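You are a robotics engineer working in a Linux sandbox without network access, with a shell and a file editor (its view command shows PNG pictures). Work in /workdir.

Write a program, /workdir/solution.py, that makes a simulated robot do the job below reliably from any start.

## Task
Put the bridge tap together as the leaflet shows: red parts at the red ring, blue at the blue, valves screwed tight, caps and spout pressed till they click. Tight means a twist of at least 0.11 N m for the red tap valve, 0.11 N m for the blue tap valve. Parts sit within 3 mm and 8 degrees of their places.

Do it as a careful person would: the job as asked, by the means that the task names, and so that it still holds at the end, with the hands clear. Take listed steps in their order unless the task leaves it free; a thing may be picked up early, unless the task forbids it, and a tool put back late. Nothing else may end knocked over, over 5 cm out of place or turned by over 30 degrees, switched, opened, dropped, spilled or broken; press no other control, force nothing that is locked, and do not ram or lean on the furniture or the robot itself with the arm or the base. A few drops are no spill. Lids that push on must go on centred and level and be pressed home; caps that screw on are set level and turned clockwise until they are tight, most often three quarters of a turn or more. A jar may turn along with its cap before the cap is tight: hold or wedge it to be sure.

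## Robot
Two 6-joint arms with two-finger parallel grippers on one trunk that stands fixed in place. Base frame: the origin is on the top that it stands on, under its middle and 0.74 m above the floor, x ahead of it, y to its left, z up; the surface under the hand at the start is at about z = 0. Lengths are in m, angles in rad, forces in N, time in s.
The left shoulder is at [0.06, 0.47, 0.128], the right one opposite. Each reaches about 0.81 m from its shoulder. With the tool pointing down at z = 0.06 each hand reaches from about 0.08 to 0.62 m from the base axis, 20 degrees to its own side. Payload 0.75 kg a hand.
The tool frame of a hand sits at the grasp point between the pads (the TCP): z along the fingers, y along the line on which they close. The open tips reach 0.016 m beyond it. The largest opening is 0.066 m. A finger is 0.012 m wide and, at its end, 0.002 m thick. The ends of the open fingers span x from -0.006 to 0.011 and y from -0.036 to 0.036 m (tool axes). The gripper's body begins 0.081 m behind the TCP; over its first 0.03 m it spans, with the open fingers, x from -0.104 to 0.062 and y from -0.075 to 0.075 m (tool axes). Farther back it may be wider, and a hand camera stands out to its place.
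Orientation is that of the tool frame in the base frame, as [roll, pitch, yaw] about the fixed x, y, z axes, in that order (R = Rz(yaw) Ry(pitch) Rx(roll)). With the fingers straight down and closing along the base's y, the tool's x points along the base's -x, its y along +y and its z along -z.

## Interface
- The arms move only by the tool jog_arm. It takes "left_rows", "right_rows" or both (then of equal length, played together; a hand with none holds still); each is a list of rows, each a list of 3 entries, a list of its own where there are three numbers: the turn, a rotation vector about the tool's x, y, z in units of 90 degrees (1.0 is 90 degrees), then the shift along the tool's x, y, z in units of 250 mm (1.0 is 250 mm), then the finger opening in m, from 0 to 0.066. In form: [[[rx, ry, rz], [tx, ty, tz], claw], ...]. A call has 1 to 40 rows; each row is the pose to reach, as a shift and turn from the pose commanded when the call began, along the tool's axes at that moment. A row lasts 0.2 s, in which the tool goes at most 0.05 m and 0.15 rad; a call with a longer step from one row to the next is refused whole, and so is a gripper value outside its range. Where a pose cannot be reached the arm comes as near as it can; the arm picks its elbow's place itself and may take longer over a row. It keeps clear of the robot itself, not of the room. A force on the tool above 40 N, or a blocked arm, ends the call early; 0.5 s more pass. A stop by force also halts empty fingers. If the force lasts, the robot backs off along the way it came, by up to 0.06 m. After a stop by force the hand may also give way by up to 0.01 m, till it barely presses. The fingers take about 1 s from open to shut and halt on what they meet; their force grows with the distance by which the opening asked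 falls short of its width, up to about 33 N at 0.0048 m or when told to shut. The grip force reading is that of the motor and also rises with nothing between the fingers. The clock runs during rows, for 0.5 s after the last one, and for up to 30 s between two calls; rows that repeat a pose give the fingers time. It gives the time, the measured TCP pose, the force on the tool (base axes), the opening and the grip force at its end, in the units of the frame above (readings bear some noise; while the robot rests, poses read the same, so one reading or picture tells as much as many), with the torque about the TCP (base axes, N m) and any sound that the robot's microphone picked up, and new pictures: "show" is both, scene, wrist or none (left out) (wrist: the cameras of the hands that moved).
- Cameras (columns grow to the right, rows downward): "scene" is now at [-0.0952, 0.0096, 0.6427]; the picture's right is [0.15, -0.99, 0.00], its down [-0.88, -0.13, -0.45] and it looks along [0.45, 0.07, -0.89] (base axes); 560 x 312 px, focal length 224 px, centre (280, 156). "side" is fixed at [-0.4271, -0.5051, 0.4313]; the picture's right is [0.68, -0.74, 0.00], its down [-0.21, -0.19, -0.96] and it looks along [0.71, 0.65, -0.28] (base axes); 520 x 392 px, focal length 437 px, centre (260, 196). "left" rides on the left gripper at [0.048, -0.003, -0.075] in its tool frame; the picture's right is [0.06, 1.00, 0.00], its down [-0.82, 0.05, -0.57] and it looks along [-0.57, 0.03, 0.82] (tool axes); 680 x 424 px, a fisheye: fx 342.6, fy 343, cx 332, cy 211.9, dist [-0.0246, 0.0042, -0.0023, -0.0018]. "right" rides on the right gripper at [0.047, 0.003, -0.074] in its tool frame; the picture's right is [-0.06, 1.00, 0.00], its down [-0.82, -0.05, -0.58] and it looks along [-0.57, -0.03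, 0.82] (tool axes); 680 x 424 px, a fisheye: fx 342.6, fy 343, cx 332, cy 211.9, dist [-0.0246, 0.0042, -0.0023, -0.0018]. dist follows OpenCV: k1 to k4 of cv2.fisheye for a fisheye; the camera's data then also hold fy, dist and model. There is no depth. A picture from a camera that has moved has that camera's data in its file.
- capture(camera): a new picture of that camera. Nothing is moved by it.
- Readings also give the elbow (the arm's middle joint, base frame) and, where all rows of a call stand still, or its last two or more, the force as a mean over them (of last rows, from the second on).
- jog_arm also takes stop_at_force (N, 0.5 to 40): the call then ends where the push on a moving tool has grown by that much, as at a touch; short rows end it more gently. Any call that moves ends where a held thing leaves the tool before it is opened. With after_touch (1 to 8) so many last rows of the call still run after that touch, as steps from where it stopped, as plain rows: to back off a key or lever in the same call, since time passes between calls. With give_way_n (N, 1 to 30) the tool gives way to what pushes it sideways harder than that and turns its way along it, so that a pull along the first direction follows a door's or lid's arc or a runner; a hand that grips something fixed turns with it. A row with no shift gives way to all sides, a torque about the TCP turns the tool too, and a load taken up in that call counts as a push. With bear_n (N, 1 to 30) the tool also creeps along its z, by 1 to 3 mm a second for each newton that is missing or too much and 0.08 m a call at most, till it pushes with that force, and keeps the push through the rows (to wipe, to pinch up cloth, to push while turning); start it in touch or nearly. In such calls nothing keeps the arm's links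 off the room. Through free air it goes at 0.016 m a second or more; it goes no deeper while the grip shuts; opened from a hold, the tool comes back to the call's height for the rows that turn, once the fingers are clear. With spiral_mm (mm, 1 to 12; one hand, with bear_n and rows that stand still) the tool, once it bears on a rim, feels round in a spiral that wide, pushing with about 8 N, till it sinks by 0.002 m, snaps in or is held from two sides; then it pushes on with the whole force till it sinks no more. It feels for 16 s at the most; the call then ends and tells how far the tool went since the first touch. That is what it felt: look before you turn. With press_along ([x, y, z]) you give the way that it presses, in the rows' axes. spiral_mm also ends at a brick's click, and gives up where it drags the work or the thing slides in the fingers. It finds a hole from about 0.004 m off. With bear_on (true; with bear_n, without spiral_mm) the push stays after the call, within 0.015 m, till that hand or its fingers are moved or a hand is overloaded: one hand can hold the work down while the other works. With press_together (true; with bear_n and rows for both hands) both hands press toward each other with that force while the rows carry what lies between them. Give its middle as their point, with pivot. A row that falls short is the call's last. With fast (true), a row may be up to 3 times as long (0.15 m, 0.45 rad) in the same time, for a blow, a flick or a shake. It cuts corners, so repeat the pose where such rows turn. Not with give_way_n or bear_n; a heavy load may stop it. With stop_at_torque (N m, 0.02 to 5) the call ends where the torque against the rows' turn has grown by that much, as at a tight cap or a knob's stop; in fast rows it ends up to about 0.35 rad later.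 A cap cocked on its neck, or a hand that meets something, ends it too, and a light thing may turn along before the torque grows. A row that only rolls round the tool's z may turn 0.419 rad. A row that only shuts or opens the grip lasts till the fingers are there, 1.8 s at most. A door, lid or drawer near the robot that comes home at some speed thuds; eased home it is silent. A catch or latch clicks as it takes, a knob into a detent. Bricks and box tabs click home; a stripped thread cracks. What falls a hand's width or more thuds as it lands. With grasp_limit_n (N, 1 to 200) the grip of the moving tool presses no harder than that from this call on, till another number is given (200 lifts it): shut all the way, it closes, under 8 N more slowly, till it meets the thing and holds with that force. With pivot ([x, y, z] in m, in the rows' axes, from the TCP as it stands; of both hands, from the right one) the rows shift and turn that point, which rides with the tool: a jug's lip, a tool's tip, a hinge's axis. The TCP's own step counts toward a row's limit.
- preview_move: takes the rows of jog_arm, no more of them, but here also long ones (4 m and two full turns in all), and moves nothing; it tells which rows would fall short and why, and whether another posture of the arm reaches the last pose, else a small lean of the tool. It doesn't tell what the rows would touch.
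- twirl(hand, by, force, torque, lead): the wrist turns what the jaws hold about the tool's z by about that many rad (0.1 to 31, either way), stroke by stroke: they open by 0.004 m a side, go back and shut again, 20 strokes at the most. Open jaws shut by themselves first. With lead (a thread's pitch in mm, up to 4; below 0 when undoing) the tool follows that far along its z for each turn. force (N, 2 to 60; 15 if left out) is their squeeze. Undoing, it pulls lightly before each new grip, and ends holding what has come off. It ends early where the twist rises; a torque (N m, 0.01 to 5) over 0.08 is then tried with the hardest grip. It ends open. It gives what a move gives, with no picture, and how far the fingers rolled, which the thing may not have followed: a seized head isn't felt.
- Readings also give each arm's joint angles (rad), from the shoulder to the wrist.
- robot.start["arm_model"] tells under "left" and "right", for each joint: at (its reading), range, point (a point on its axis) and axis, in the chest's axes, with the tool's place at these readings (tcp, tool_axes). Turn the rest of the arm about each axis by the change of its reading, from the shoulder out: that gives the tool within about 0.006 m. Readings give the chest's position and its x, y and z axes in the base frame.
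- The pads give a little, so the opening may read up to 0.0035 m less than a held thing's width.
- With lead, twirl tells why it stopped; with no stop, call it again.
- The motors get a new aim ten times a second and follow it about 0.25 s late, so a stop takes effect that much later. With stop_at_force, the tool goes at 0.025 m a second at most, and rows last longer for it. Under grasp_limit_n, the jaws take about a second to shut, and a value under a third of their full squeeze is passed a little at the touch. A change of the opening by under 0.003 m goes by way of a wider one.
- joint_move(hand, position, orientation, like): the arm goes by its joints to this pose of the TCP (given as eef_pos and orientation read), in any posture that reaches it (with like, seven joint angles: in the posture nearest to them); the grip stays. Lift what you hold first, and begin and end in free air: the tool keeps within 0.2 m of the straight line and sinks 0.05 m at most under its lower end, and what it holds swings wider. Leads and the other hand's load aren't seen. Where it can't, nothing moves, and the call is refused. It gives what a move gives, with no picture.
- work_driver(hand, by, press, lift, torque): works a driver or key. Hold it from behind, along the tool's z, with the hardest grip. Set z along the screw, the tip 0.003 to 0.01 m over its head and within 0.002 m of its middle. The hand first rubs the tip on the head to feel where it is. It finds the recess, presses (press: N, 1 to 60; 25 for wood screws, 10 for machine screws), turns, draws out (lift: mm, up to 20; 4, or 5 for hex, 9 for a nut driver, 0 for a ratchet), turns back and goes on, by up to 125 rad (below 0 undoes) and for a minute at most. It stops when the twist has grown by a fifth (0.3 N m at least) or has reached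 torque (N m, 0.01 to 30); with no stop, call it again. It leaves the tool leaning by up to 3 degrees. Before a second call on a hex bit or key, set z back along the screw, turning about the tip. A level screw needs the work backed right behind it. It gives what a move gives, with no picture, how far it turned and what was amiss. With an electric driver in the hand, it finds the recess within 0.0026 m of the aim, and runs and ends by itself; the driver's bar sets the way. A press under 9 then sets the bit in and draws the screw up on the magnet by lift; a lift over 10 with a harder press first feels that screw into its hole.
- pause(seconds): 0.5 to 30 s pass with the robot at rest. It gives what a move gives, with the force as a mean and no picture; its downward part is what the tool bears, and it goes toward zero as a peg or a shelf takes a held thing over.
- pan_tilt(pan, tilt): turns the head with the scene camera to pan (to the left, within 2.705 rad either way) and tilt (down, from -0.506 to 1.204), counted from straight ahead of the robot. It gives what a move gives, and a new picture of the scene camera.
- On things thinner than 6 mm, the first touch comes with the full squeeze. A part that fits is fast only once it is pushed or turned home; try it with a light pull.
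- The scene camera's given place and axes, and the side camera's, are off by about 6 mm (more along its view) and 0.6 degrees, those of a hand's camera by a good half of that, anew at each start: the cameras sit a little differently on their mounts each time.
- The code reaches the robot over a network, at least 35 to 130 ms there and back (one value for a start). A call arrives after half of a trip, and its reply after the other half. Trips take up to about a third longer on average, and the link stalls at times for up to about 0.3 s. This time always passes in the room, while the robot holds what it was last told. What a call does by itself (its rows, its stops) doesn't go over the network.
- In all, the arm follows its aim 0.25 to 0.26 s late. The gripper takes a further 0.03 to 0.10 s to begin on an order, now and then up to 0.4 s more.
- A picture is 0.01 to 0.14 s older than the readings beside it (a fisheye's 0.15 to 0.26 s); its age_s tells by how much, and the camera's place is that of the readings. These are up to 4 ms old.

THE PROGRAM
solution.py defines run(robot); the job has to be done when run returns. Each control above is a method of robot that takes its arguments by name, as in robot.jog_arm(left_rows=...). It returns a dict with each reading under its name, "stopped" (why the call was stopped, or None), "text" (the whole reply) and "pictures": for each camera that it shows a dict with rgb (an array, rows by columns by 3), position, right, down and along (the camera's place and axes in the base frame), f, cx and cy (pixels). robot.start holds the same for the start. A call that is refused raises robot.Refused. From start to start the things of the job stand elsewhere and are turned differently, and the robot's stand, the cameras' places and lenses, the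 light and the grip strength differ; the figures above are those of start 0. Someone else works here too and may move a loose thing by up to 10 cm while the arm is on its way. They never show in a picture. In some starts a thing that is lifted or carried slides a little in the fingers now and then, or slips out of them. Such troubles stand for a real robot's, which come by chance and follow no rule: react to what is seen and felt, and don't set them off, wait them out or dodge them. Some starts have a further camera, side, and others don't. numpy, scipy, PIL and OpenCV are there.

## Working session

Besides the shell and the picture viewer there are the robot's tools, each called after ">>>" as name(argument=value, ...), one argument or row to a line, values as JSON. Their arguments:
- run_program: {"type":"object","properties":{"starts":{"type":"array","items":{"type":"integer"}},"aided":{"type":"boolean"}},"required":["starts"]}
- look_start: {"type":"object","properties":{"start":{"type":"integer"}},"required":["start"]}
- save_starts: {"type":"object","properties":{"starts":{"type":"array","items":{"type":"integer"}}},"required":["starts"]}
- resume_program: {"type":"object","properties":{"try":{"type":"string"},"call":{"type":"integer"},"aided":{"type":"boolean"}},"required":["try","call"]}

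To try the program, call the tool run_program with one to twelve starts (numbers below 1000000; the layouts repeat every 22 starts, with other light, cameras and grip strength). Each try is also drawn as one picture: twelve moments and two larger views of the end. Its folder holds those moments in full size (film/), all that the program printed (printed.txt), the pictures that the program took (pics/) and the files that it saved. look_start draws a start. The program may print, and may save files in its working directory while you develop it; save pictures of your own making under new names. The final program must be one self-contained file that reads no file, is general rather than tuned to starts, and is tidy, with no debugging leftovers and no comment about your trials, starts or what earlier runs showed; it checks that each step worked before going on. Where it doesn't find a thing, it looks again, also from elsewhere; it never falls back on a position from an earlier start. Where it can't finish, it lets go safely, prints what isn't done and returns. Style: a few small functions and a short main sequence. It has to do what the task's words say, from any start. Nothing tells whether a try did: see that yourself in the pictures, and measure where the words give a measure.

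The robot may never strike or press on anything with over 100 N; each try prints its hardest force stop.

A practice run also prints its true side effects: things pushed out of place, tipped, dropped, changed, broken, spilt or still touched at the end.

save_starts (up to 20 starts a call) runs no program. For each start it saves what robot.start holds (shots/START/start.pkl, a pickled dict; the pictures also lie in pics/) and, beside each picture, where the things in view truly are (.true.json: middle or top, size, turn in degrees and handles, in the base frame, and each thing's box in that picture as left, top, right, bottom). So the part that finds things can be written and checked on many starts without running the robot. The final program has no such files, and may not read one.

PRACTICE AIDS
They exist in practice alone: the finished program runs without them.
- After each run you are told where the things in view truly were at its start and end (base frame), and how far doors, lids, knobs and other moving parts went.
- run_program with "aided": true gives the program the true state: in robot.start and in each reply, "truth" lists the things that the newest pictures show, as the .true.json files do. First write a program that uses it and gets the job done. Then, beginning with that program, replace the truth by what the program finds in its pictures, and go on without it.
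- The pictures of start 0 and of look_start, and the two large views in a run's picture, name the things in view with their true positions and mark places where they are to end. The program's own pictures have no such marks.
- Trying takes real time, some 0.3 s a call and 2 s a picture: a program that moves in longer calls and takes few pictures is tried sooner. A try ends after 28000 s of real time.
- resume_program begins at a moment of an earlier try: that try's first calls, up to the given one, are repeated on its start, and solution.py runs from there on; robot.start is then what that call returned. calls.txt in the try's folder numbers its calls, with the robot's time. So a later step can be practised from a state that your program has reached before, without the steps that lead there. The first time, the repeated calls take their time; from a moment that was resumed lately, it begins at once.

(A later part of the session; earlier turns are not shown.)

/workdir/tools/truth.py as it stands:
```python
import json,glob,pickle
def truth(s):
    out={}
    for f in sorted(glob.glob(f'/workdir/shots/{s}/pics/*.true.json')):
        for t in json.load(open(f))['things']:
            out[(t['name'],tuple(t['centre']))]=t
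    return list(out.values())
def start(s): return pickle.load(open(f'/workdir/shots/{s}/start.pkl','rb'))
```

View /workdir/v/a.png

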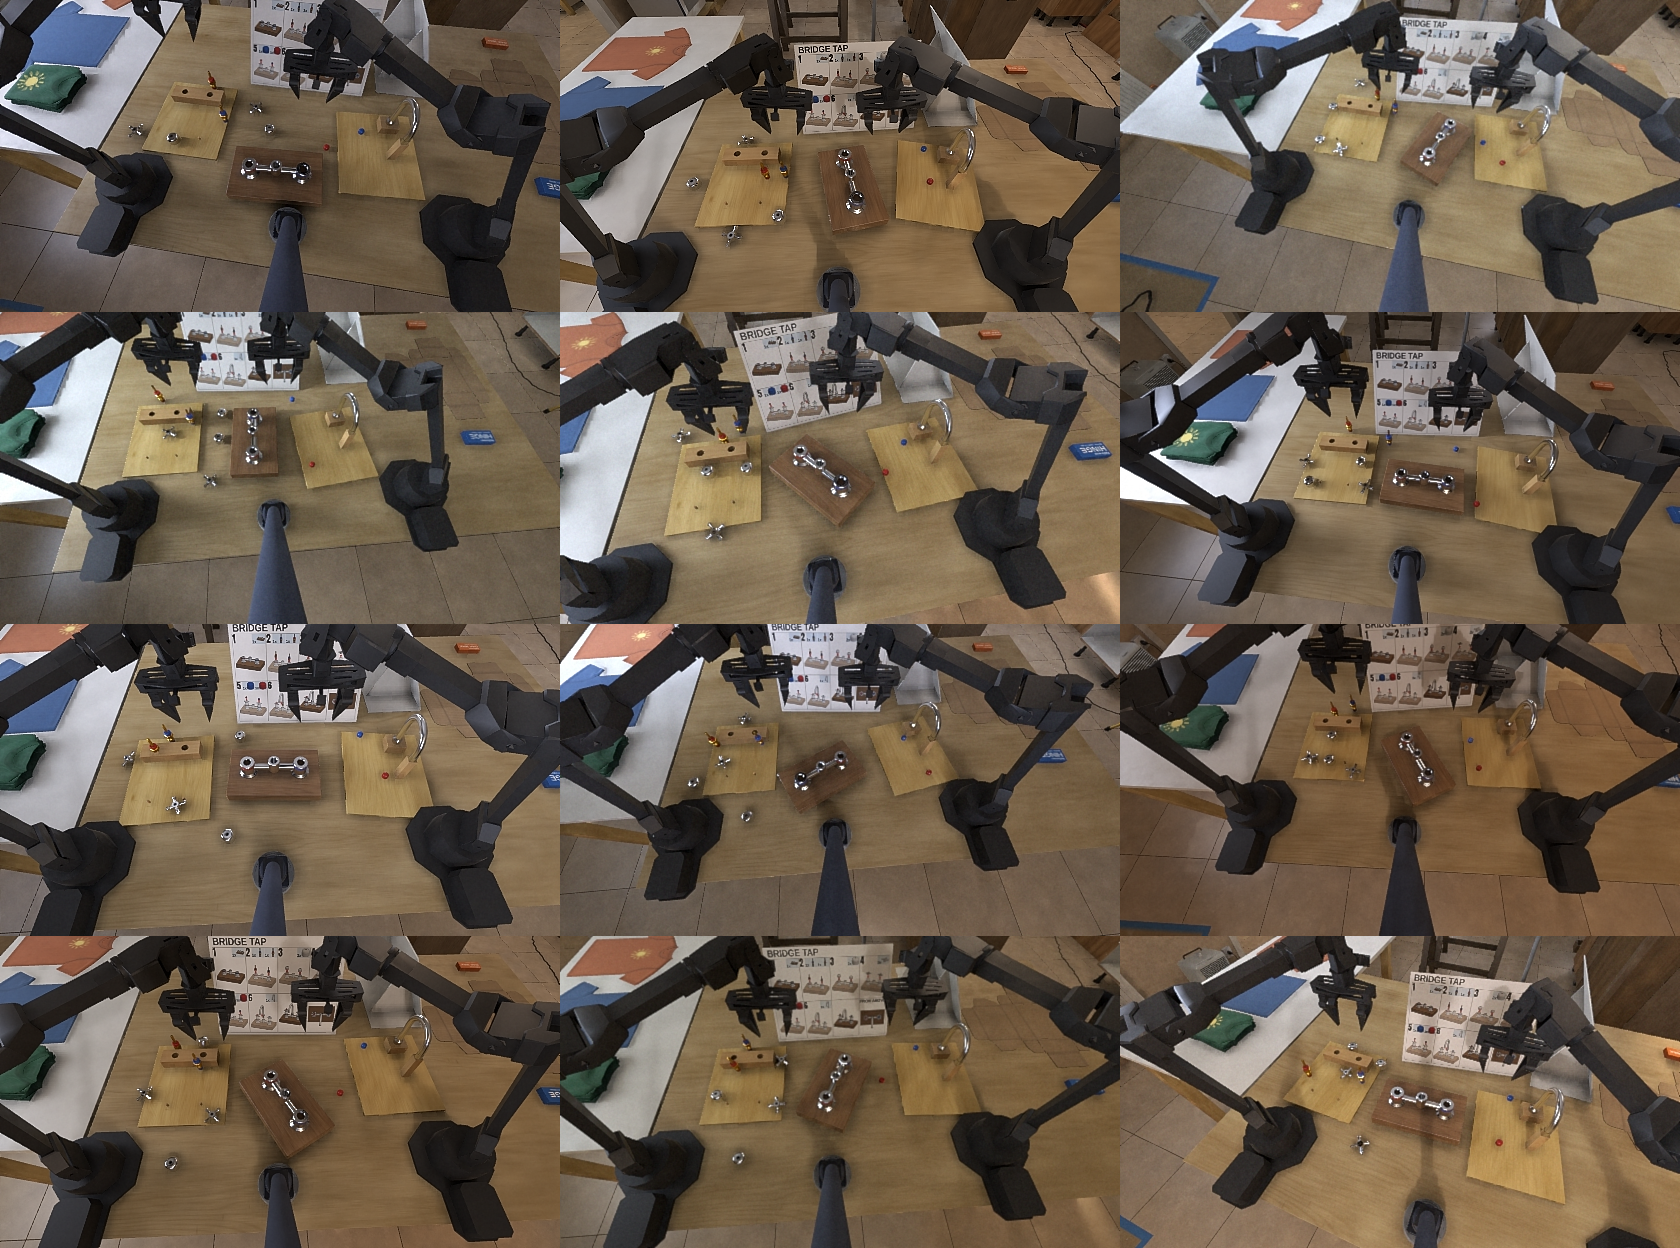

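```bash
cd /workdir; python3 -c "
import sys; sys.path.insert(0,'tools')
from truth import *
for s in list(range(17,26))+[37,39]:
    d=start(s)
    print('---',s,d['left_eef_pos'],d['right_eef_pos'],d['head pan, tilt'],d['pictures']['scene']['f'],d['pictures']['left']['f'],list(d['pictures']))
    for t in sorted(truth(s),key=lambda t:t['name']): print(' ',t['name'][-10:],t['centre'],t.get('yaw'),t.get('tilt') or '', end=';')
    print()
print([ 'side' in start(s)['pictures'] for s in range(40)])
print([t for t in truth(17) if 'yaw' not in t])
print(set((t['name'],tuple(t['size'])) for s in range(40) for t in truth(s)))
"
python3 -c "
import cv2,numpy as np
ims=[cv2.imread(f'/workdir/shots/{s}/pics/000_scene.png') for s in range(12,24)]
cv2.imwrite('/workdir/v/a.png',np.vstack([np.hstack(ims[i:i+3]) for i in range(0,12,3)]))
"
```

```text
--- 17 [0.2986, 0.4089, 0.3464] [0.3955, -0.47, 0.2033] [0.283, 1.126] 209.1 342.6 ['scene', 'right', 'left', 'side']
   index cap [0.305, -0.037, 0.017] 60.0 ;   tap valve [0.484, 0.443, 0.041] -112.0 ;  e tap body [0.189, 0.203, 0.047] -157.0 ;   back wall [0.56, -0.607, 0.002] None ;  t back ear [0.425, -0.608, 0.002] None ;  t lid wing [0.439, -0.509, 0.002] None ;  t wall top [0.385, -0.705, 0.002] None ;  es box lid [0.56, -0.511, 0.002] None ;   tuck flap [0.56, -0.418, 0.002] None ;  cross head [0.18, 0.586, 0.019] 24.0 ;  cross head [0.276, 0.54, 0.019] 155.0 ;   index cap [0.202, -0.114, 0.017] -11.0 ;   tap valve [0.438, 0.508, 0.05] 166.0 ;  neck spout [0.349, -0.169, 0.102] -82.0 ;  lve shroud [0.522, 0.528, 0.013] 64.0 ;  lve shroud [0.441, 0.109, 0.013] 150.0 ;
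--- 18 [0.3096, 0.1709, 0.2932] [0.3322, -0.1175, 0.2288] [0.169, 0.932] 226.4 342.6 ['scene', 'right', 'left', 'side']
   index cap [0.371, -0.184, 0.017] 100.0 ;   tap valve [0.458, 0.298, 0.05] -67.0 ;  e tap body [0.258, -0.01, 0.047] -156.0 ;  ap leaflet [0.609, 0.094, 0.133] -94.0 ;  arts board [0.312, -0.29, 0.05] -88.0 ;  arts board [0.325, 0.325, 0.021] -90.0 ;  cross head [0.243, 0.489, 0.01] 53.0 ;  cross head [0.237, 0.167, 0.01] -10.0 ;   index cap [0.259, -0.206, 0.017] -145.0 ;   tap valve [0.366, 0.316, 0.05] 89.0 ;  neck spout [0.355, -0.328, 0.102] -88.0 ;  lve shroud [0.317, 0.165, 0.013] 71.0 ;  lve shroud [0.132, 0.191, 0.013] 126.0 ;
--- 19 [0.346, 0.3426, 0.2899] [0.3498, -0.0473, 0.2276] [0.105, 1.042] 207.5 342.6 ['scene', 'right', 'left', 'side']
   index cap [0.478, -0.218, 0.009] -58.0 137;   tap valve [0.449, 0.26, 0.05] 158.0 ;  e tap body [0.244, 0.063, 0.047] -33.0 ;  ap leaflet [0.622, 0.078, 0.133] -89.0 ;  arts board [0.325, 0.375, 0.021] -90.0 ;  arts board [0.295, -0.23, 0.05] -90.0 ;  cross head [0.251, 0.477, 0.019] 130.0 ;  cross head [0.094, 0.321, 0.01] 112.0 ;   index cap [0.266, -0.139, 0.017] 151.0 ;   tap valve [0.462, 0.375, 0.05] 104.0 ;  neck spout [0.336, -0.27, 0.102] -90.0 ;  lve shroud [0.346, 0.377, 0.022] 76.0 ;  lve shroud [0.49, 0.448, 0.018] -55.0 18;
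--- 20 [0.3216, 0.1441, 0.2293] [0.3388, -0.0985, 0.2286] [0.12, 1.119] 195.5 342.6 ['scene', 'right', 'left', 'side']
   index cap [0.412, -0.111, 0.008] -116.0 ;   tap valve [0.318, 0.275, 0.052] -16.0 6;  e tap body [0.23, -0.033, 0.047] 176.0 ;  ap leaflet [0.577, -0.015, 0.133] -84.0 ;  arts board [0.275, 0.325, 0.021] -90.0 ;  arts board [0.264, -0.295, 0.05] -92.0 ;  cross head [0.087, 0.331, 0.01] 119.0 ;  cross head [0.163, 0.115, 0.01] -155.0 ;   index cap [0.174, -0.2, 0.017] -33.0 ;   tap valve [0.306, 0.424, 0.05] -77.0 ;  neck spout [0.304, -0.337, 0.102] -92.0 ;  lve shroud [0.205, 0.357, 0.022] 130.0 ;  lve shroud [0.26, 0.106, 0.013] -108.0 ;
--- 21 [0.3603, 0.3005, 0.2309] [0.2793, -0.0721, 0.2755] [-0.017, 1.173] 251.3 342.6 ['scene', 'right', 'left', 'side']
   index cap [0.319, -0.224, 0.017] 57.0 ;   tap valve [0.425, 0.127, 0.041] 119.0 ;  e tap body [0.249, -0.028, 0.047] 80.0 ;  ap leaflet [0.588, -0.089, 0.133] -96.0 ;  arts board [0.325, 0.275, 0.021] -90.0 ;  arts board [0.285, -0.32, 0.05] -89.0 ;  cross head [0.333, 0.429, 0.01] 37.0 ;  cross head [0.202, 0.376, 0.019] 87.0 ;   index cap [0.168, -0.219, 0.017] -37.0 ;   tap valve [0.452, 0.325, 0.05] -67.0 ;  neck spout [0.327, -0.36, 0.102] -89.0 ;  lve shroud [0.406, 0.064, 0.013] 141.0 ;  lve shroud [0.05, 0.192, 0.013] -130.0 ;
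--- 22 [0.3026, 0.2888, 0.3285] [0.3517, -0.0364, 0.2308] [0.236, 1.065] 243.4 342.6 ['scene', 'right', 'left', 'side']
   index cap [0.346, -0.204, 0.017] 106.0 ;   tap valve [0.324, 0.258, 0.05] 72.0 ;  e tap body [0.146, 0.053, 0.047] -87.0 ;  ap leaflet [0.607, 0.0, 0.133] -90.0 ;  arts board [0.281, -0.254, 0.05] -87.0 ;  arts board [0.325, 0.375, 0.021] -90.0 ;  cross head [0.395, 0.165, 0.01] -121.0 ;  cross head [0.239, 0.546, 0.01] 67.0 ;   index cap [0.273, -0.093, 0.008] 113.0 ;   tap valve [0.463, 0.338, 0.05] 130.0 ;  neck spout [0.325, -0.292, 0.102] -87.0 ;  lve shroud [0.224, 0.405, 0.022] -171.0 ;  lve shroud [0.309, 0.101, 0.013] 78.0 ;
--- 23 [0.3212, 0.1454, 0.229] [0.3227, -0.1427, 0.2553] [-0.035, 1.037] 250.6 342.6 ['scene', 'right', 'left', 'side']
   index cap [0.422, -0.313, 0.017] -176.0 ;   tap valve [0.331, 0.158, 0.05] -176.0 ;  e tap body [0.284, -0.045, 0.047] -171.0 ;  ap leaflet [0.623, -0.093, 0.133] -88.0 ;  arts board [0.325, 0.275, 0.021] -90.0 ;  arts board [0.299, -0.324, 0.05] -102.0 ;  cross head [0.143, 0.286, 0.01] 166.0 ;  cross head [0.486, 0.315, 0.011] 35.0 5;   index cap [0.291, -0.3, 0.017] -66.0 ;   tap valve [0.329, 0.217, 0.05] -141.0 ;  neck spout [0.332, -0.372, 0.102] -102.0 ;  lve shroud [0.19, 0.162, 0.022] 102.0 ;  lve shroud [0.314, 0.445, 0.013] 138.0 ;
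--- 24 [0.3297, 0.125, 0.2293] [0.3298, -0.1252, 0.2288] [-0.07, 1.009] 206.1 342.6 ['scene', 'right', 'left', 'side']
   index cap [0.331, -0.239, 0.017] 148.0 ;   tap valve [0.425, 0.128, 0.041] 41.0 ;  e tap body [0.278, -0.064, 0.047] -24.0 ;  ap leaflet [0.606, -0.061, 0.133] -84.0 ;  arts board [0.325, 0.275, 0.021] -90.0 ;  arts board [0.325, -0.335, 0.05] -90.0 ;  cross head [0.195, 0.296, 0.019] 119.0 ;  cross head [0.558, 0.324, 0.01] -26.0 ;   index cap [0.256, -0.309, 0.017] -169.0 ;   tap valve [0.473, 0.216, 0.05] 40.0 ;  neck spout [0.367, -0.375, 0.102] -90.0 ;  lve shroud [0.387, 0.389, 0.022] -14.0 ;  lve shroud [0.22, 0.383, 0.022] 16.0 ;
--- 25 [0.3464, 0.2331, 0.2294] [0.3473, -0.0622, 0.2276] [0.279, 1.103] 207.8 342.6 ['scene', 'right', 'left', 'side']
   index cap [0.467, -0.109, 0.008] 167.0 ;   tap valve [0.372, 0.276, 0.053] -99.0 6;  e tap body [0.274, 0.048, 0.047] -2.0 ;  ap leaflet [0.623, 0.064, 0.133] -93.0 ;  arts board [0.325, 0.375, 0.021] -90.0 ;  arts board [0.246, -0.227, 0.05] -84.0 ;  cross head [0.332, 0.358, 0.019] -30.0 ;  cross head [0.137, 0.203, 0.01] 50.0 ;   index cap [0.168, -0.145, 0.017] -165.0 ;   tap valve [0.501, 0.413, 0.041] 144.0 ;  neck spout [0.292, -0.262, 0.102] -84.0 ;  lve shroud [0.411, 0.17, 0.013] 93.0 ;  lve shroud [0.299, 0.179, 0.013] 154.0 ;
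--- 37 [0.2796, 0.3121, 0.3425] [0.2888, -0.0079, 0.227] [0.187, 0.913] 215.3 342.6 ['scene', 'right', 'left', 'side']
   index cap [0.341, -0.227, 0.017] -159.0 ;   tap valve [0.395, 0.28, 0.041] 38.0 ;  e tap body [0.249, 0.109, 0.047] -91.0 ;  ap leaflet [0.601, 0.064, 0.133] -92.0 ;  arts board [0.291, -0.224, 0.05] -99.0 ;  arts board [0.325, 0.425, 0.021] -90.0 ;  cross head [0.21, 0.504, 0.019] 134.0 ;  cross head [0.18, 0.308, 0.019] 3.0 ;   index cap [0.208, -0.098, 0.017] -67.0 ;   tap valve [0.545, 0.496, 0.011] -102.0 90;  neck spout [0.326, -0.27, 0.102] -99.0 ;  lve shroud [0.101, 0.342, 0.013] 37.0 ;  lve shroud [0.31, 0.307, 0.022] -48.0 ;
--- 39 [0.3636, 0.4177, 0.2686] [0.3955, -0.4698, 0.2032] [0.398, 1.031] 227.2 342.6 ['scene', 'right', 'left', 'side']
   index cap [0.305, -0.037, 0.017] 60.0 ;   tap valve [0.484, 0.443, 0.041] -112.0 ;  e tap body [0.189, 0.203, 0.047] -157.0 ;  arts board [0.316, 0.485, 0.021] -89.0 ;   back wall [0.56, -0.607, 0.002] None ;  t back ear [0.425, -0.608, 0.002] None ;  t lid wing [0.439, -0.509, 0.002] None ;  es box lid [0.56, -0.511, 0.002] None ;   tuck flap [0.56, -0.418, 0.002] None ;  cross head [0.18, 0.586, 0.019] 24.0 ;  cross head [0.276, 0.54, 0.019] 155.0 ;   index cap [0.202, -0.114, 0.017] -11.0 ;   tap valve [0.438, 0.508, 0.05] 166.0 ;  neck spout [0.349, -0.169, 0.102] -82.0 ;  lve shroud [0.522, 0.528, 0.013] 64.0 ;  lve shroud [0.441, 0.109, 0.013] 150.0 ;
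[True, True, True, True, True, True, True, True, True, True, True, True, True, True, True, True, True, True, True, True, True, True, True, True, True, True, True, True, True, True, True, True, True, True, True, True, True, True, True, True]
[{'name': 'brown spares box left lid wing', 'centre': [0.439, -0.509, 0.002], 'handles': [[0.417, -0.495, 0.002]], 'moves': 'turns', 'axis': [0.0, 1.0, 0.0], 'pivot': [0.463, -0.512, 0.002], 'now': 0.0, 'shut_open': [90.0, 0.0], 'box': [288, 90, 308, 101]}, {'name': 'brown spares box left back ear', 'centre': [0.425, -0.608, 0.002], 'handles': [[0.401, -0.612, 0.002]], 'moves': 'turns', 'axis': [0.0, 1.0, 0.0], 'pivot': [0.455, -0.606, 0.002], 'now': 0.0, 'shut_open': [90.0, 0.0], 'box': [301, 86, 321, 91]}, {'name': 'brown spares box lid', 'centre': [0.56, -0.511, 0.002], 'moves': 'turns', 'axis': [1.0, 0.0, 0.0], 'pivot': [0.56, -0.575, 0.002], 'now': -0.0, 'shut_open': [90.0, 0.0], 'box': [250, 84, 298, 102]}, {'name': 'brown spares box tuck flap', 'centre': [0.56, -0.418, 0.002], 'handles': [[0.56, -0.398, 0.002]], 'moves': 'turns', 'axis': [1.0, 0.0, 0.0], 'pivot': [0.56, -0.446, 0.002], 'now': -0.0, 'shut_open': [90.0, 0.0], 'box': [254, 96, 285, 106]}, {'name': 'brown spares box back wall', 'centre': [0.56, -0.607, 0.002], 'moves': 'turns', 'axis': [1.0, 0.0, 0.0], 'pivot': [0.56, -0.638, 0.002], 'now': -0.0, 'shut_open': [90.0, 0.0], 'box': [250, 79, 304, 90]}, {'name': 'brown spares box left wall top', 'centre': [0.385, -0.705, 0.002], 'moves': 'turns', 'axis': [0.0, 1.0, 0.0], 'pivot': [0.389, -0.705, 0.002], 'now': 0.0, 'shut_open': [90.0, 0.0]}]Traceback (most recent call last):
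  File "<string>", line 11, in <module>
    print(set((t['name'],tuple(t['size'])) for s in range(40) for t in truth(s)))
          ~~~^^^^^^^^^^^^^^^^^^^^^^^^^^^^^^^^^^^^^^^^^^^^^^^^^^^^^^^^^^^^^^^^^^^
  File "<string>", line 11, in <genexpr>
    print(set((t['name'],tuple(t['size'])) for s in range(40) for t in truth(s)))
                               ~^^^^^^^^
KeyError: 'size'
```

View /workdir/v/a.png

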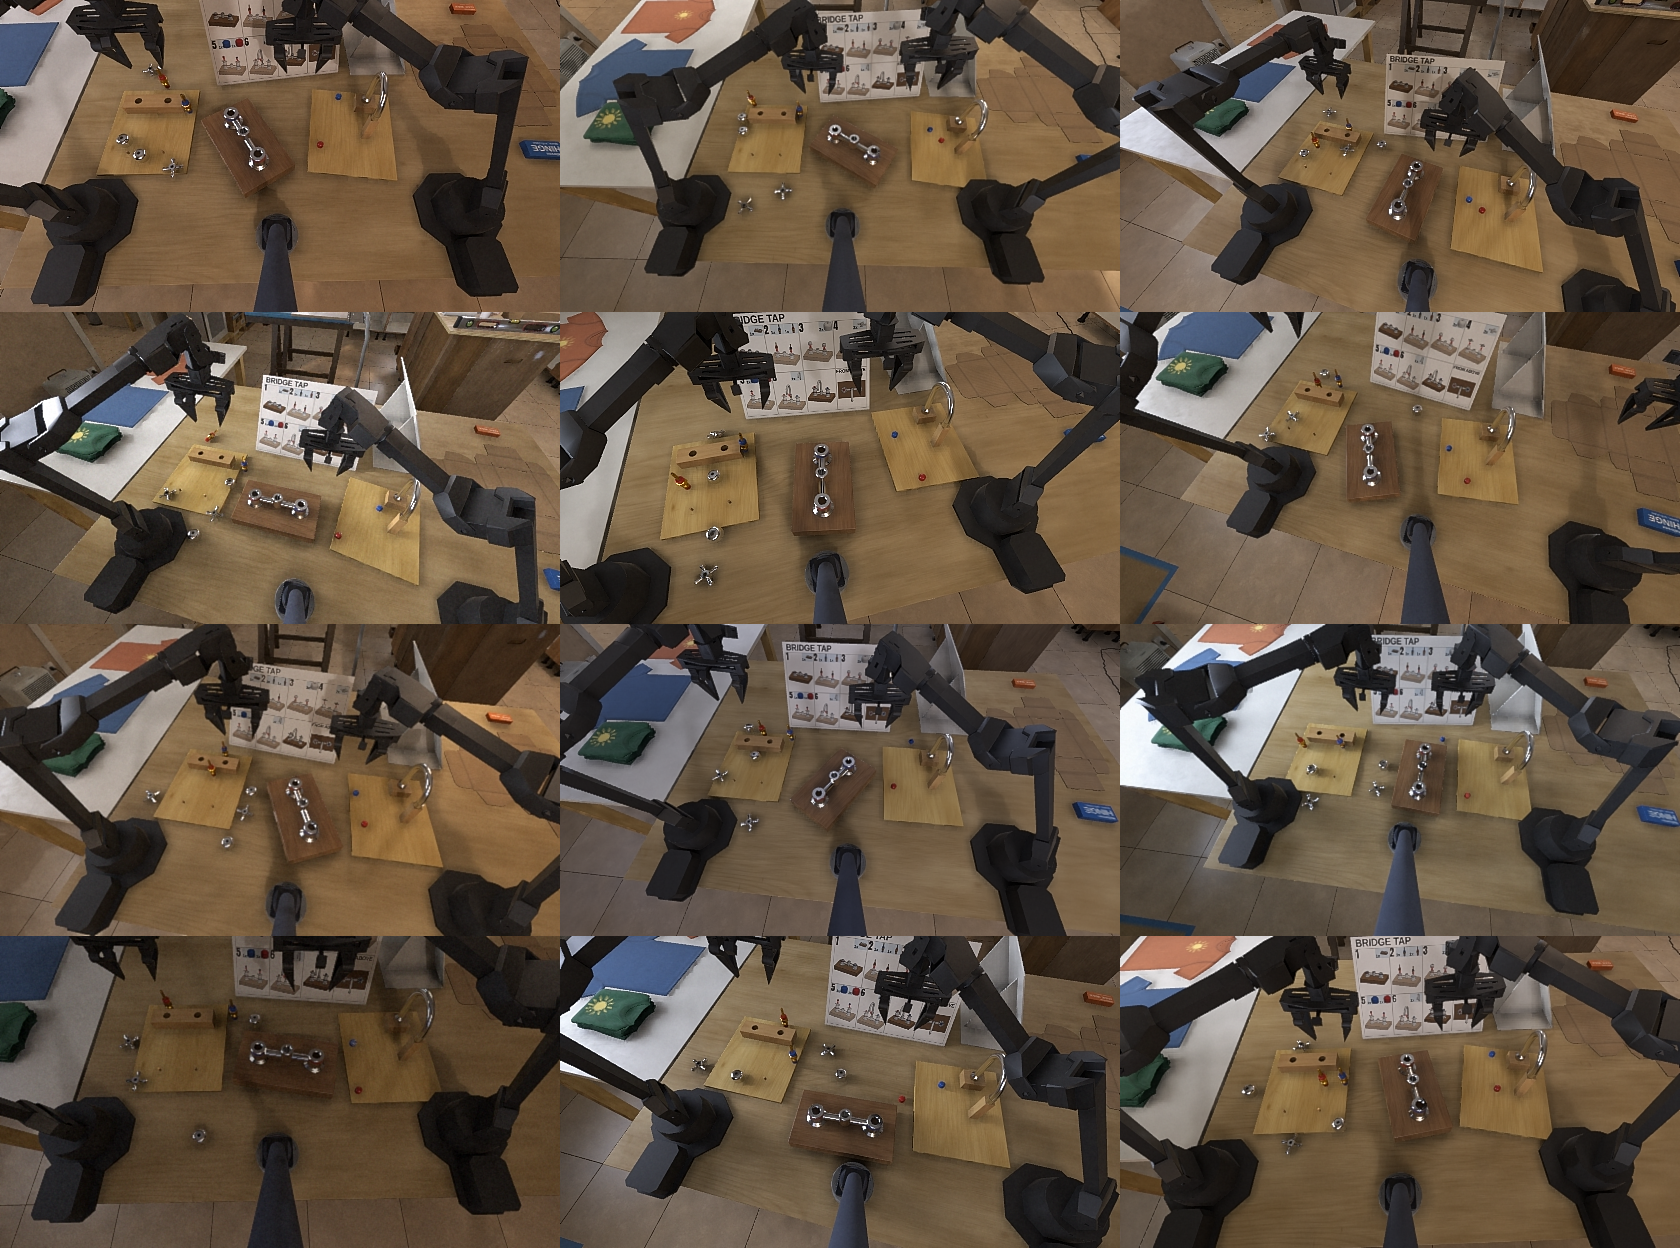

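```bash
cd /workdir; mkdir -p dev; cat > dev/base.py <<'E'
import pickle, time
import numpy as np, cv2
from scipy.spatial.transform import Rotation as Rot
np.set_printoptions(precision=4, suppress=True, linewidth=160)
LOG=[]
class Rec:
    def __init__(s, robot):
        s.r=robot; s.start=robot.start; s.Refused=robot.Refused; s.last=robot.start
        LOG.append(('start',{},robot.start))
    def __getattr__(s,name):
        f=getattr(s.r,name)
        def g(**k):
            out=f(**k); LOG.append((name,k,out))
            if 'left_eef_pos' in out or 'right_eef_pos' in out: s.last={**s.last,**out}
            return out
        return g
def dump():
    pickle.dump(LOG,open('log.pkl','wb'))
def down(yaw=0., tilt=0.):
    return Rot.from_euler('z',yaw).as_matrix()@Rot.from_euler('y',-tilt).as_matrix()@np.diag([-1.,1,-1])
class Arm:
    def __init__(s,r,name):
        s.r=r; s.n=name; s.cp,s.cR=s.pose(); s.claw=0.066
    def pose(s):
        d=s.r.last
        return np.array(d[s.n+'_eef_pos']),Rot.from_euler('xyz',d[s.n+'_orientation']).as_matrix()
    def rows(s,p,R,step=0.04,turn=0.13,hold=0):
        t=s.cR.T@(p-s.cp); w=Rot.from_matrix(s.cR.T@R).as_rotvec()
        n=int(max(1,np.ceil(np.linalg.norm(t)/step),np.ceil(np.linalg.norm(w)/turn)))
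        fr=list(np.arange(1,n+1)/n)+[1.]*hold
        return [[(w*f/(np.pi/2)).tolist(),(t*f/0.25).tolist(),float(s.claw)] for f in fr]
    def go(s,p=None,R=None,claw=None,step=0.04,turn=0.13,hold=0,**k):
        p=s.cp if p is None else np.array(p,float); R=s.cR if R is None else R
        if claw is not None: s.claw=claw
        out=s.r.jog_arm(**{s.n+'_rows':s.rows(p,R,step,turn,hold)},**k)
        s.cp,s.cR=p,R
        s.report(out)
        return out
    def report(s,out):
        mp,mR=s.pose()
        print(len(LOG)-1,s.n,'t',out['time_s'],'cmd',s.cp,'err mm',(mp-s.cp)*1e3,'deg',np.degrees(Rot.from_matrix(mR@s.cR.T).as_rotvec()).round(2),'F',out[s.n+'_force'],'T',out[s.n+'_ft_torque'],'w',out[s.n+'_grip_width'],out[s.n+'_gripper_force'],out['stopped'])
    def jm(s,p,R,**k):
        out=s.r.joint_move(hand=s.n,position=list(map(float,p)),orientation=Rot.from_matrix(R).as_euler('xyz').tolist(),**k)
        s.cp,s.cR=np.array(p,float),R; s.report(out); return out
    def cap(s):
        return s.r.capture(camera=s.n)
def things(out,name):
    return [t for t in out['truth'] if name in t['name']]
def run(robot):
    r=Rec(robot)
    try: main(r)
    finally: dump()
E
cat > dev/e1.py <<'E'
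def main(r):
    L,Rr=Arm(r,'left'),Arm(r,'right')
    print(type(r.start['truth']), str(r.start['truth'])[:600])
    o=Rr.go([0.40,-0.02,0.16],down(0,0.7),hold=2); print(o['text']); print(list(o))
    o=Rr.cap(); print(o['text']); print(list(o))
    for y in (0.13,0.0,-0.13):
        for z in (0.16,0.28):
            Rr.go([0.46,y,z],down(0,0.8),hold=2); Rr.cap()
    Rr.go([0.3,-0.1,0.28],down(0,0),hold=2)
    Rr.go([0.3,-0.4,0.3],down(0,0),hold=2)
    o=r.pan_tilt(pan=0,tilt=0.7); print(o['text'])
    o=r.capture(camera='side')
    o=r.pan_tilt(pan=0.8,tilt=0.7)
    # body
    o=L.jm([0.2,0.1,0.2],down(-1.2)); print(o['text']); L.cap()
    L.go([0.146,0.053,0.14],down(-1.57),hold=2); L.cap()
    L.go([0.146,0.13,0.125],down(-1.57),hold=2); L.cap()
    L.go([0.146,0.0,0.125],down(-1.57),hold=2); L.cap()
    L.go([0.146,0.053,0.16],down(-3.1),hold=2); L.cap()
    L.go([0.16,0.053,0.13],down(-3.1,0.3),hold=2); L.cap()
    print(r.preview_move(left_rows=L.rows(np.array([0.9,0,0.1]),down(0),step=0.2,turn=1))['text'])
E
cat dev/base.py dev/e1.py > solution.py
```

```text
(no output)
```

>>> run_program(
  starts=[0],
  aided=true,
)

```text
start 0: the program ran to its end; ended at 34 s after 32 calls; force stops 0; side effects: none; picture: runs/003_start0/film.png
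truly, at the start (base frame, m): bridge tap body middle [0.146, 0.053, 0.047], turned -87.0 degrees; valve shroud middle [0.224, 0.405, 0.022], turned -171.0 degrees; cross head middle [0.395, 0.165, 0.01], turned -121.0 degrees; valve shroud middle [0.309, 0.101, 0.013], turned 78.0 degrees; cross head middle [0.239, 0.546, 0.01], turned 67.0 degrees; red tap valve middle [0.463, 0.338, 0.05], turned 130.0 degrees; red index cap middle [0.273, -0.093, 0.008], turned 113.0 degrees; blue tap valve middle [0.324, 0.258, 0.05], turned 72.0 degrees; blue index cap middle [0.346, -0.204, 0.017], turned 106.0 degrees; swan neck spout middle [0.325, -0.292, 0.102], turned -87.0 degrees; bridge tap parts board middle [0.325, 0.375, 0.021], turned -90.0 degrees; bridge tap parts board middle [0.281, -0.254, 0.05], turned -87.0 degrees; bridge tap leaflet middle [0.607, 0.0, 0.133], turned -90.0 degrees
truly, at the end (base frame, m): bridge tap body middle [0.146, 0.053, 0.047], turned -87.0 degrees; valve shroud middle [0.224, 0.405, 0.022], turned -171.0 degrees; cross head middle [0.395, 0.165, 0.01], turned -121.0 degrees; valve shroud middle [0.309, 0.101, 0.013], turned 78.0 degrees; cross head middle [0.239, 0.546, 0.01], turned 67.0 degrees; red tap valve middle [0.463, 0.338, 0.05], turned 130.0 degrees; red index cap middle [0.273, -0.093, 0.008], turned 113.0 degrees; blue tap valve middle [0.324, 0.258, 0.05], turned 72.0 degrees; blue index cap middle [0.346, -0.204, 0.017], turned 106.0 degrees; swan neck spout middle [0.323, -0.313, 0.098], turned -67.0 degrees; bridge tap parts board middle [0.281, -0.254, 0.05], turned -87.0 degrees; brown spares box left lid wing middle [0.439, -0.609, 0.002], turned to 0.0 degrees (shut 90.0, open 0.0); brown spares box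 tuck flap middle [0.56, -0.518, 0.002], turned to -0.0 degrees (shut 90.0, open 0.0); blue hinge carton middle [0.23, -0.78, 0.01], turned 86.0 degrees; brown spares box lid middle [0.56, -0.611, 0.002], turned to -0.0 degrees (shut 90.0, open 0.0); bridge tap parts board middle [0.325, 0.375, 0.021], turned -90.0 degrees
truly, parts that move: brown spares box tuck flap turns from 90 (shut) to 0 (open) degrees: -0 at the start, -0 to -0 on the way, -0 at the end; brown spares box lid turns from 90 (shut) to 0 (open) degrees: -0 at the start, -0 to -0 on the way, -0 at the end; brown spares box left lid wing turns from 90 (shut) to 0 (open) degrees: 0 at the start, 0 to 0 on the way, 0 at the end; brown spares box left back ear turns from 90 (shut) to 0 (open) degrees: 0 at the start, 0 to 0 on the way, 0 at the end; brown spares box back wall turns from 90 (shut) to 0 (open) degrees: -0 at the start, -0 to -0 on the way, -0 at the end
t_eef_pos: [0.3282, 0.299, 0.3267]
left_orientation: [3.134, -0.01, -3.142]
left_force: [-0.5, -0.3, -0.4]
left_ft_torque: [0.0, -0.13, 0.03]
left_grip_width: 0.0659
left_gripper_force: 0.1
left_joint angles: [0.567, -0.077, 0.0, 1.326, 0.002, 1.906, 0.565]
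left_elbow: [0.09, 0.4509, 0.432]
right_eef_pos: [0.2735, -0.4721, 0.1873]
right_orientation: [3.121, -0.051, 3.141]
right_force: [6.4, 0.6, 0.4]
right_ft_torque: [0.09, -0.29, -0.01]
right_grip_width: 0.0659
right_gripper_force: 0.0
right_joint angles: [-0.028, -0.44, 0.0, 2.138, 0.019, 1.496, -0.03]
right_elbow: [-0.014, -0.4679, 0.4249]
chest position: [0.0001, -0.0001, 0.1281]
chest axes: [[1.0, 0.0, 0.0], [0.0, 1.0, 0.0], [0.0, 0.0, 1.0]]
head pan, tilt: [0.0, 0.702]
20 left t 23.1 cmd [0.2 0.1 0.2] err mm [-0.4  1.2 -1.9] deg [0.34 0.23 0.37] F [0.6, -1.2, 4.4] T [0.21, 0.16, 0.01] w 0.0659 0.0 None
time_s: 23.1
left_eef_pos: [0.1996, 0.1012, 0.1981]
left_orientation: [-3.14, -0.007, 1.948]
left_force: [0.6, -1.2, 4.4]
left_ft_torque: [0.21, 0.16, 0.01]
left_grip_width: 0.0659
left_gripper_force: 0.0
left_joint angles: [1.208, 0.126, 0.0, 1.513, 0.002, 1.51, 0.014]
left_elbow: [0.094, 0.38, 0.418]
right_eef_pos: [0.2733, -0.4723, 0.1871]
right_orientation: [3.121, -0.051, 3.141]
right_force: [4.5, 0.3, 0.1]
right_ft_torque: [0.05, -0.26, -0.05]
right_grip_width: 0.0659
right_gripper_force: 0.0
right_joint angles: [-0.028, -0.44, 0.0, 2.138, 0.019, 1.496, -0.03]
right_elbow: [-0.014, -0.4679, 0.4249]
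chest position: [0.0001, -0.0001, 0.1281]
chest axes: [[1.0, 0.0, 0.0], [0.0, 1.0, 0.0], [0.0, 0.0, 1.0]]
head pan, tilt: [0.798, 0.702]
22 left t 24.8 cmd [0.146 0.053 0.14 ] err mm [ 0.6  1.8 -1.9] deg [0.52 0.09 0.14] F [-0.5, 2.2, 2.3] T [-0.01, 0.1, 0.05] w 0.0659 0.2 None
24 left t 26.3 cmd [0.146 0.13  0.125] err mm [-0.6 -0.2 -7.2] deg [ 1.49  0.32 -0.03] F [2.1, -10.9, 1.0] T [0.2, 0.08, 0.02] w 0.0659 0.0 None
26 left t 28.3 cmd [0.146 0.    0.125] err mm [ 1.3  4.6 -7.7] deg [ 0.92  0.09 -0.15] F [-2.3, 13.3, -3.1] T [-0.33, 0.04, 0.01] w 0.0659 0.0 None
28 left t 31.9 cmd [0.146 0.053 0.16 ] err mm [ -1.6  -0.1 -12.5] deg [1.63 0.24 0.02] F [2.7, -14.0, 1.9] T [0.07, 0.07, 0.04] w 0.0659 0.2 None
30 left t 33.7 cmd [0.16  0.053 0.13 ] err mm [-0.1  2.  -2.6] deg [ 0.37 -0.16  0.31] F [-1.1, 2.3, 1.4] T [-0.18, -0.24, 0.04] w 0.0659 0.1 None
left hand would fall short: row 2, 3, 4 (row 2: the arm is stretched; short by 0.102 m and 0.419 rad; no clear posture reaches the last pose from here)
```

```bash
cd /workdir; ls runs/003_start0 runs/003_start0/pics; head -c 5000 runs/003_start0/printed.txt; cat runs/003_start0/calls.txt | cut -c1-200 | head -8
```

```text
runs/003_start0:
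calls.txt
film
film.png
log.pkl
pics
printed.txt
solution.py

runs/003_start0/pics:
000_left.json
000_left.png
000_right.json
000_right.png
000_scene.json
000_scene.png
000_side.json
000_side.png
002_right.json
002_right.png
004_right.json
004_right.png
006_right.json
006_right.png
009_right.json
009_right.png
011_right.json
011_right.png
013_right.json
013_right.png
016_right.json
016_right.png
020_scene.json
020_scene.png
021_side.json
021_side.png
022_scene.json
022_scene.png
024_left.json
024_left.png
026_left.json
026_left.png
028_left.json
028_left.png
031_left.json
031_left.png
033_left.json
033_left.png
036_left.json
036_left.png
<class 'list'> [{'name': 'bridge tap body', 'centre': [0.146, 0.053, 0.047], 'size': [0.27, 0.16, 0.094], 'yaw': -87.0, 'tilt': 0, 'foot_top_z': [0.0, 0.094]}, {'name': 'valve shroud', 'centre': [0.224, 0.405, 0.022], 'size': [0.038, 0.036, 0.026], 'yaw': -171.0, 'tilt': 0, 'foot_top_z': [0.009, 0.035]}, {'name': 'cross head', 'centre': [0.395, 0.165, 0.01], 'size': [0.058, 0.058, 0.02], 'yaw': -121.0, 'tilt': 0, 'foot_top_z': [0.0, 0.02]}, {'name': 'valve shroud', 'centre': [0.309, 0.101, 0.013], 'size': [0.038, 0.036, 0.026], 'yaw': 78.0, 'tilt': 0, 'foot_top_z': [0.0, 0.026]}, {'name': 'cross head', 'cent
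1 right t 2.2 cmd [ 0.4  -0.02  0.16] err mm [-0.2  0.   0.8] deg [ 0.03  0.4  -0.41] F [3.6, 7.7, 4.1] T [-0.21, 0.21, -0.2] w 0.0659 0.0 None
time_s: 2.2
left_eef_pos: [0.3284, 0.2989, 0.3265]
left_orientation: [3.134, -0.01, -3.142]
left_force: [-1.4, 0.7, -1.9]
left_mean force: [-1.51, 0.89, -2.27]
left_ft_torque: [-0.05, -0.26, 0.01]
left_grip_width: 0.0659
left_gripper_force: 0.0
left_joint angles: [0.567, -0.079, 0.0, 1.328, 0.0, 1.904, 0.565]
left_elbow: [0.09, 0.4509, 0.432]
right_eef_pos: [0.3998, -0.02, 0.1608]
right_orientation: [3.141, 0.693, 3.134]
right_force: [3.6, 7.7, 4.1]
right_mean force: [4.14, 8.86, 3.09]
right_ft_torque: [-0.21, 0.21, -0.2]
right_grip_width: 0.0659
right_gripper_force: 0.0
right_joint angles: [1.131, 0.524, 0.0, 1.194, -0.675, 1.183, 1.323]
right_elbow: [0.1459, -0.288, 0.3582]
right joints allow a turn about the tool's z of: [1.745, -4.363]
chest position: [0.0001, -0.0001, 0.1281]
chest axes: [[1.0, 0.0, 0.0], [0.0, 1.0, 0.0], [0.0, 0.0, 1.0]]
head pan, tilt: [0.147, 1.103]
['stopped', 'text', 'time_s', 'left_eef_pos', 'left_orientation', 'left_force', 'left_mean force', 'left_ft_torque', 'left_grip_width', 'left_gripper_force', 'left_joint angles', 'left_elbow', 'right_eef_pos', 'right_orientation', 'right_force', 'right_mean force', 'right_ft_torque', 'right_grip_width', 'right_gripper_force', 'right_joint angles', 'right_elbow', "right joints allow a turn about the tool's z of", 'chest position', 'chest axes', 'head pan, tilt', 'truth', 'pictures']
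taken
['stopped', 'text', 'taken', 'truth', 'pictures']
3 right t 3.7 cmd [0.46 0.13 0.16] err mm [-29.6 -70.7   7.5] deg [0.94 2.63 0.24] F [-0.9, -4.8, 0.9] T [0.19, 0.04, 0.14] w 0.0659 0.1 None
5 right t 4.7 cmd [0.46 0.13 0.28] err mm [ -29.8  -71.5 -113.3] deg [0.73 2.75 0.21] F [-0.3, -1.0, 0.9] T [0.22, -0.08, 0.21] w 0.0659 0.1 None
7 right t 7.0 cmd [0.46 0.   0.16] err mm [ -35.2  -75.1 -126.2] deg [-0.66  3.43 -0.13] F [6.8, 13.3, -4.8] T [-0.18, 0.03, -0.26] w 0.0659 0.0 None
9 right t 9.1 cmd [0.46 0.   0.28] err mm [ -31.3  -73.5 -131. ] deg [-1.05  3.66  0.2 ] F [0.5, 0.7, -6.5] T [0.17, -0.14, 0.2] w 0.0659 0.2 None
11 right t 11.2 cmd [ 0.46 -0.13  0.16] err mm [ -35.8  -70.7 -121.9] deg [ 0.03  3.21 -0.01] F [6.1, 9.6, -4.7] T [-0.16, -0.03, -0.28] w 0.0659 0.1 None
13 right t 13.2 cmd [ 0.46 -0.13  0.28] err mm [ -32.8  -72.6 -126.8] deg [-0.46  3.72  0.19] F [0.7, 0.1, -7.8] T [0.2, -0.13, 0.23] w 0.0659 0.0 None
15 right t 15.7 cmd [ 0.3  -0.1   0.28] err mm [ -30.8  -75.7 -109.2] deg [0.32 2.69 0.08] F [-6.1, -8.3, -5.0] T [0.18, -0.28, -0.01] w 0.0659 0.1 None
16 right t 18.4 cmd [ 0.3 -0.4  0.3] err mm [ -26.3  -72.1 -112.6] deg [ 1.18  2.92 -0.06] F [7.9, 0.5, 0.5] T [0.02, -0.34, -0.02] w 0.0659 0.0 None
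time_s: 19.8
left_eef_pos: [0.3282, 0.299, 0.3267]
left_orientation: [3.134, -0.01, -3.142]
left_force: [-0.5, -0.3, -0.4]
left_ft_torque: [0.0, -0.13, 0.03]
left_grip_width: 0.0659
left_gripper_force: 0.1
left_joint angles: [0.567, -0.077, 0.0, 1.326, 0.002, 1.906, 0.565]
left_elbow: [0.09, 0.4509, 0.432]
right_eef_pos: [0.2735, -0.4721, 0.1873]
right_orientation: [3.121, -0.051, 3.141]
right_force: [6.4, 0.6, 0.4]
right_ft_torque: [0.09, -0.29, -0.01]
right_grip_width: 0.0659
right_gripper_force: 0.0
right_joint angles: [-0.028, -0.44, 0.0, 2.138, 0.019, 1.496, -0.03]
right_elbow: [-0.014, -0.4679, 0.4249]
chest position: [0.0001, -0.0001, 0.1281]
chest axes: [[1.0, 0.0, 0.0], [0.0, 1.0, 0.0], [0.0, 0.0, 1.0]]
head pan, tilt: [0.0, 0.702]
20 left t 23.1 cmd [0.2 0.1 0.2] err mm [-0.4  1.2 -1.9] deg [0.34 0.23 0.37] F [0.6, -1.2, 4.4] T [0.21, 0.16, 0.01] w 0.0659 0.0 None
time_s: 23.1
left_eef_pos: [0.1996, 0.1012, 0.1981]
left_orientation: [-3.14, -0.007, 1.948]
left_force: [0.6, -1.2, 4.4]
left_ft_torque: [0.21, 0.16, 0.01]
left_grip_width: 0.0659
left_gripper_force: 0.0
left_joint angles: [1.208, 0.126, 0.0, 1.513, 0.002, 1.51, 0.014]
left_elbow: [0.094, 0.38, 0.418]
right_eef_pos: [0.2733, -0.4723, 0.1871]
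right_orientation: [3.121, -0.051, 3.141]
right_force: [4.5, 0.3, 0.1]
right_ft_torque: [0.05, -0.26, -0.05]
right_grip_width: 0.0659
right_gripper_force: 0.0
right_joint angles: [-0.028, -0.44, 0.0, 2.138, 0.019, 1.496, -0.03]
right_elbow: [-0.014, -0.4679, 0.4249]
chest position: [0.0001, -0.0001, 0.1281]
chest axes: [[1.0, 0.0, 0.0], [0.0, 1.0, 0.0], [0.0, 0.0, 1.0]]
head pan, 1 2.2 s jog_arm
2 2.4 s capture
3 3.7 s jog_arm
4 3.8 s capture
5 4.7 s jog_arm
6 4.8 s capture
7 7.0 s jog_arm
8 7.2 s capture
```

View /workdir/runs/003_start0/film.png

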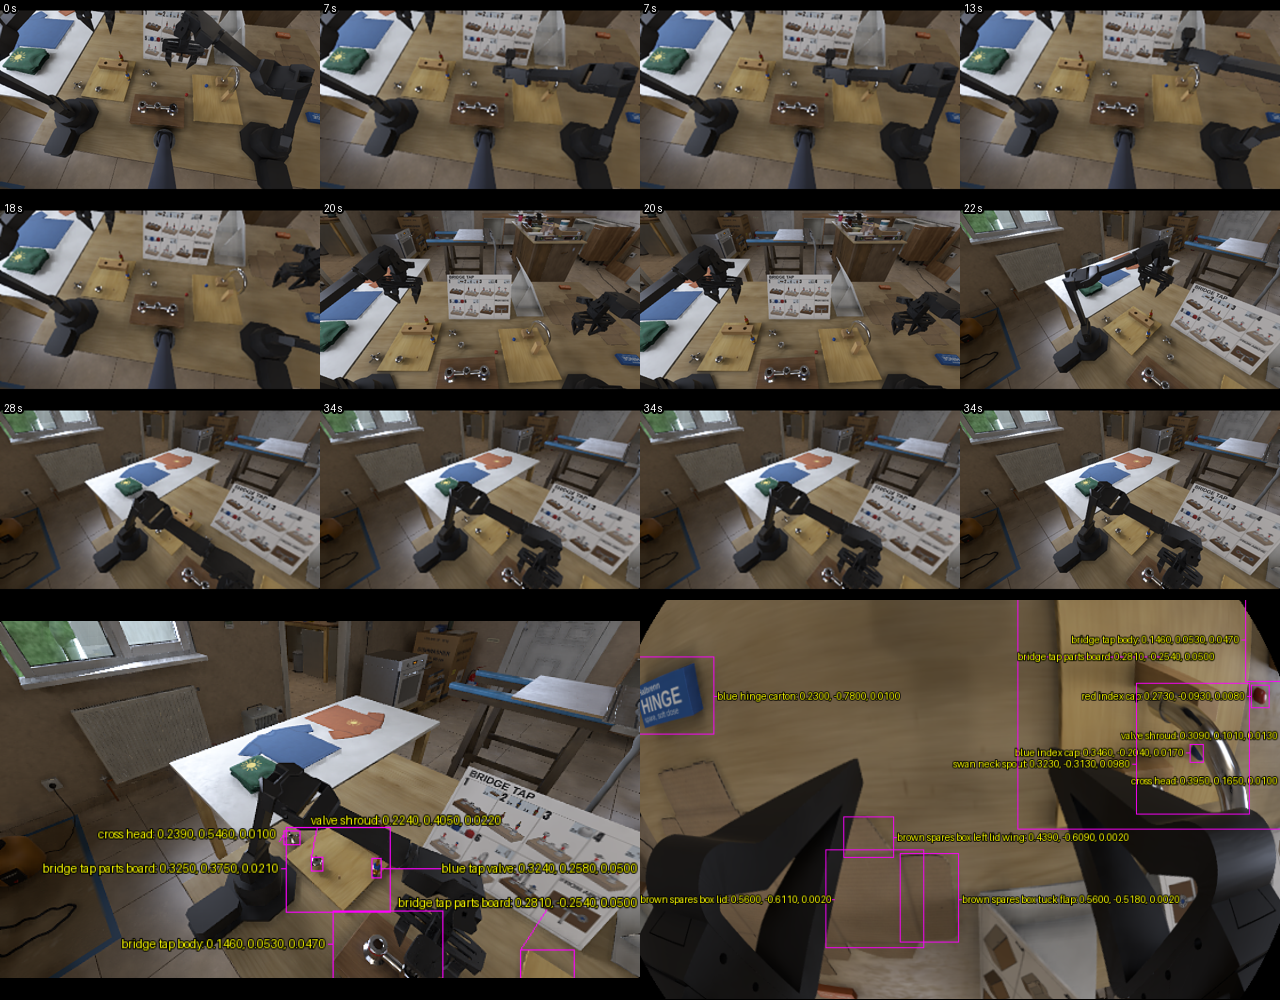

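```bash
cd /workdir; cat > tools/mont.py <<'E'
import sys,cv2,numpy as np
def mont(ims,cols,out='/workdir/v/a.png',labels=None,scale=1):
    ims=[cv2.imread(i) if isinstance(i,str) else i.copy() for i in ims]
    if scale!=1: ims=[cv2.resize(i,None,fx=scale,fy=scale,interpolation=cv2.INTER_CUBIC if scale>1 else cv2.INTER_AREA) for i in ims]
    h=max(i.shape[0] for i in ims); w=max(i.shape[1] for i in ims)
    rows=-(-len(ims)//cols); M=np.zeros((rows*h,cols*w,3),np.uint8)
    for k,i in enumerate(ims):
        i=np.ascontiguousarray(i)
        if labels: cv2.putText(i,str(labels[k]),(3,13),0,0.45,(0,255,255),1,cv2.LINE_AA)
        M[k//cols*h:k//cols*h+i.shape[0],k%cols*w:k%cols*w+i.shape[1]]=i
    cv2.imwrite(out,M)
if __name__=='__main__':
    mont(sys.argv[3:],int(sys.argv[1]),scale=float(sys.argv[2]),labels=[a.split('/')[-1] for a in sys.argv[3:]])
E
cd runs/003_start0/pics; python3 /workdir/tools/mont.py 2 1.3 002_right.png 004_right.png 011_right.png 016_right.png; cp /workdir/v/a.png /workdir/v/b.png;  python3 /workdir/tools/mont.py 2 1.2 0{24,26,28,31,33,36}_left.png; cd ..; python3 -c "
import pickle
L=pickle.load(open('log.pkl','rb'))
print(L[3][2]['text'][-900:])"
```

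```text
 0.2989, 0.3265]
left_orientation: [3.134, -0.01, -3.142]
left_force: [-1.0, 0.5, -2.4]
left_ft_torque: [-0.07, -0.27, 0.04]
left_grip_width: 0.0659
left_gripper_force: 0.1
left_joint angles: [0.567, -0.079, 0.0, 1.328, 0.0, 1.904, 0.565]
left_elbow: [0.09, 0.4509, 0.432]
right_eef_pos: [0.4304, 0.0593, 0.1675]
right_orientation: [3.119, 0.754, 3.13]
right_force: [-0.9, -4.8, 0.9]
right_ft_torque: [0.19, 0.04, 0.14]
right_grip_width: 0.0659
right_gripper_force: 0.1
right_joint angles: [1.152, 1.004, 0.0, 0.318, -0.672, 1.468, 1.101]
right_elbow: [0.1761, -0.21, 0.239]
right hand out of reach, approached as far as the arm can: row 3 (row 3: the arm is stretched; short by 0.013 m and 0.0 rad)
right joints allow a turn about the tool's z of: [1.92, -4.014]
chest position: [0.0001, -0.0001, 0.1281]
chest axes: [[1.0, 0.0, 0.0], [0.0, 1.0, 0.0], [0.0, 0.0, 1.0]]
head pan, tilt: [0.147, 1.103]
```

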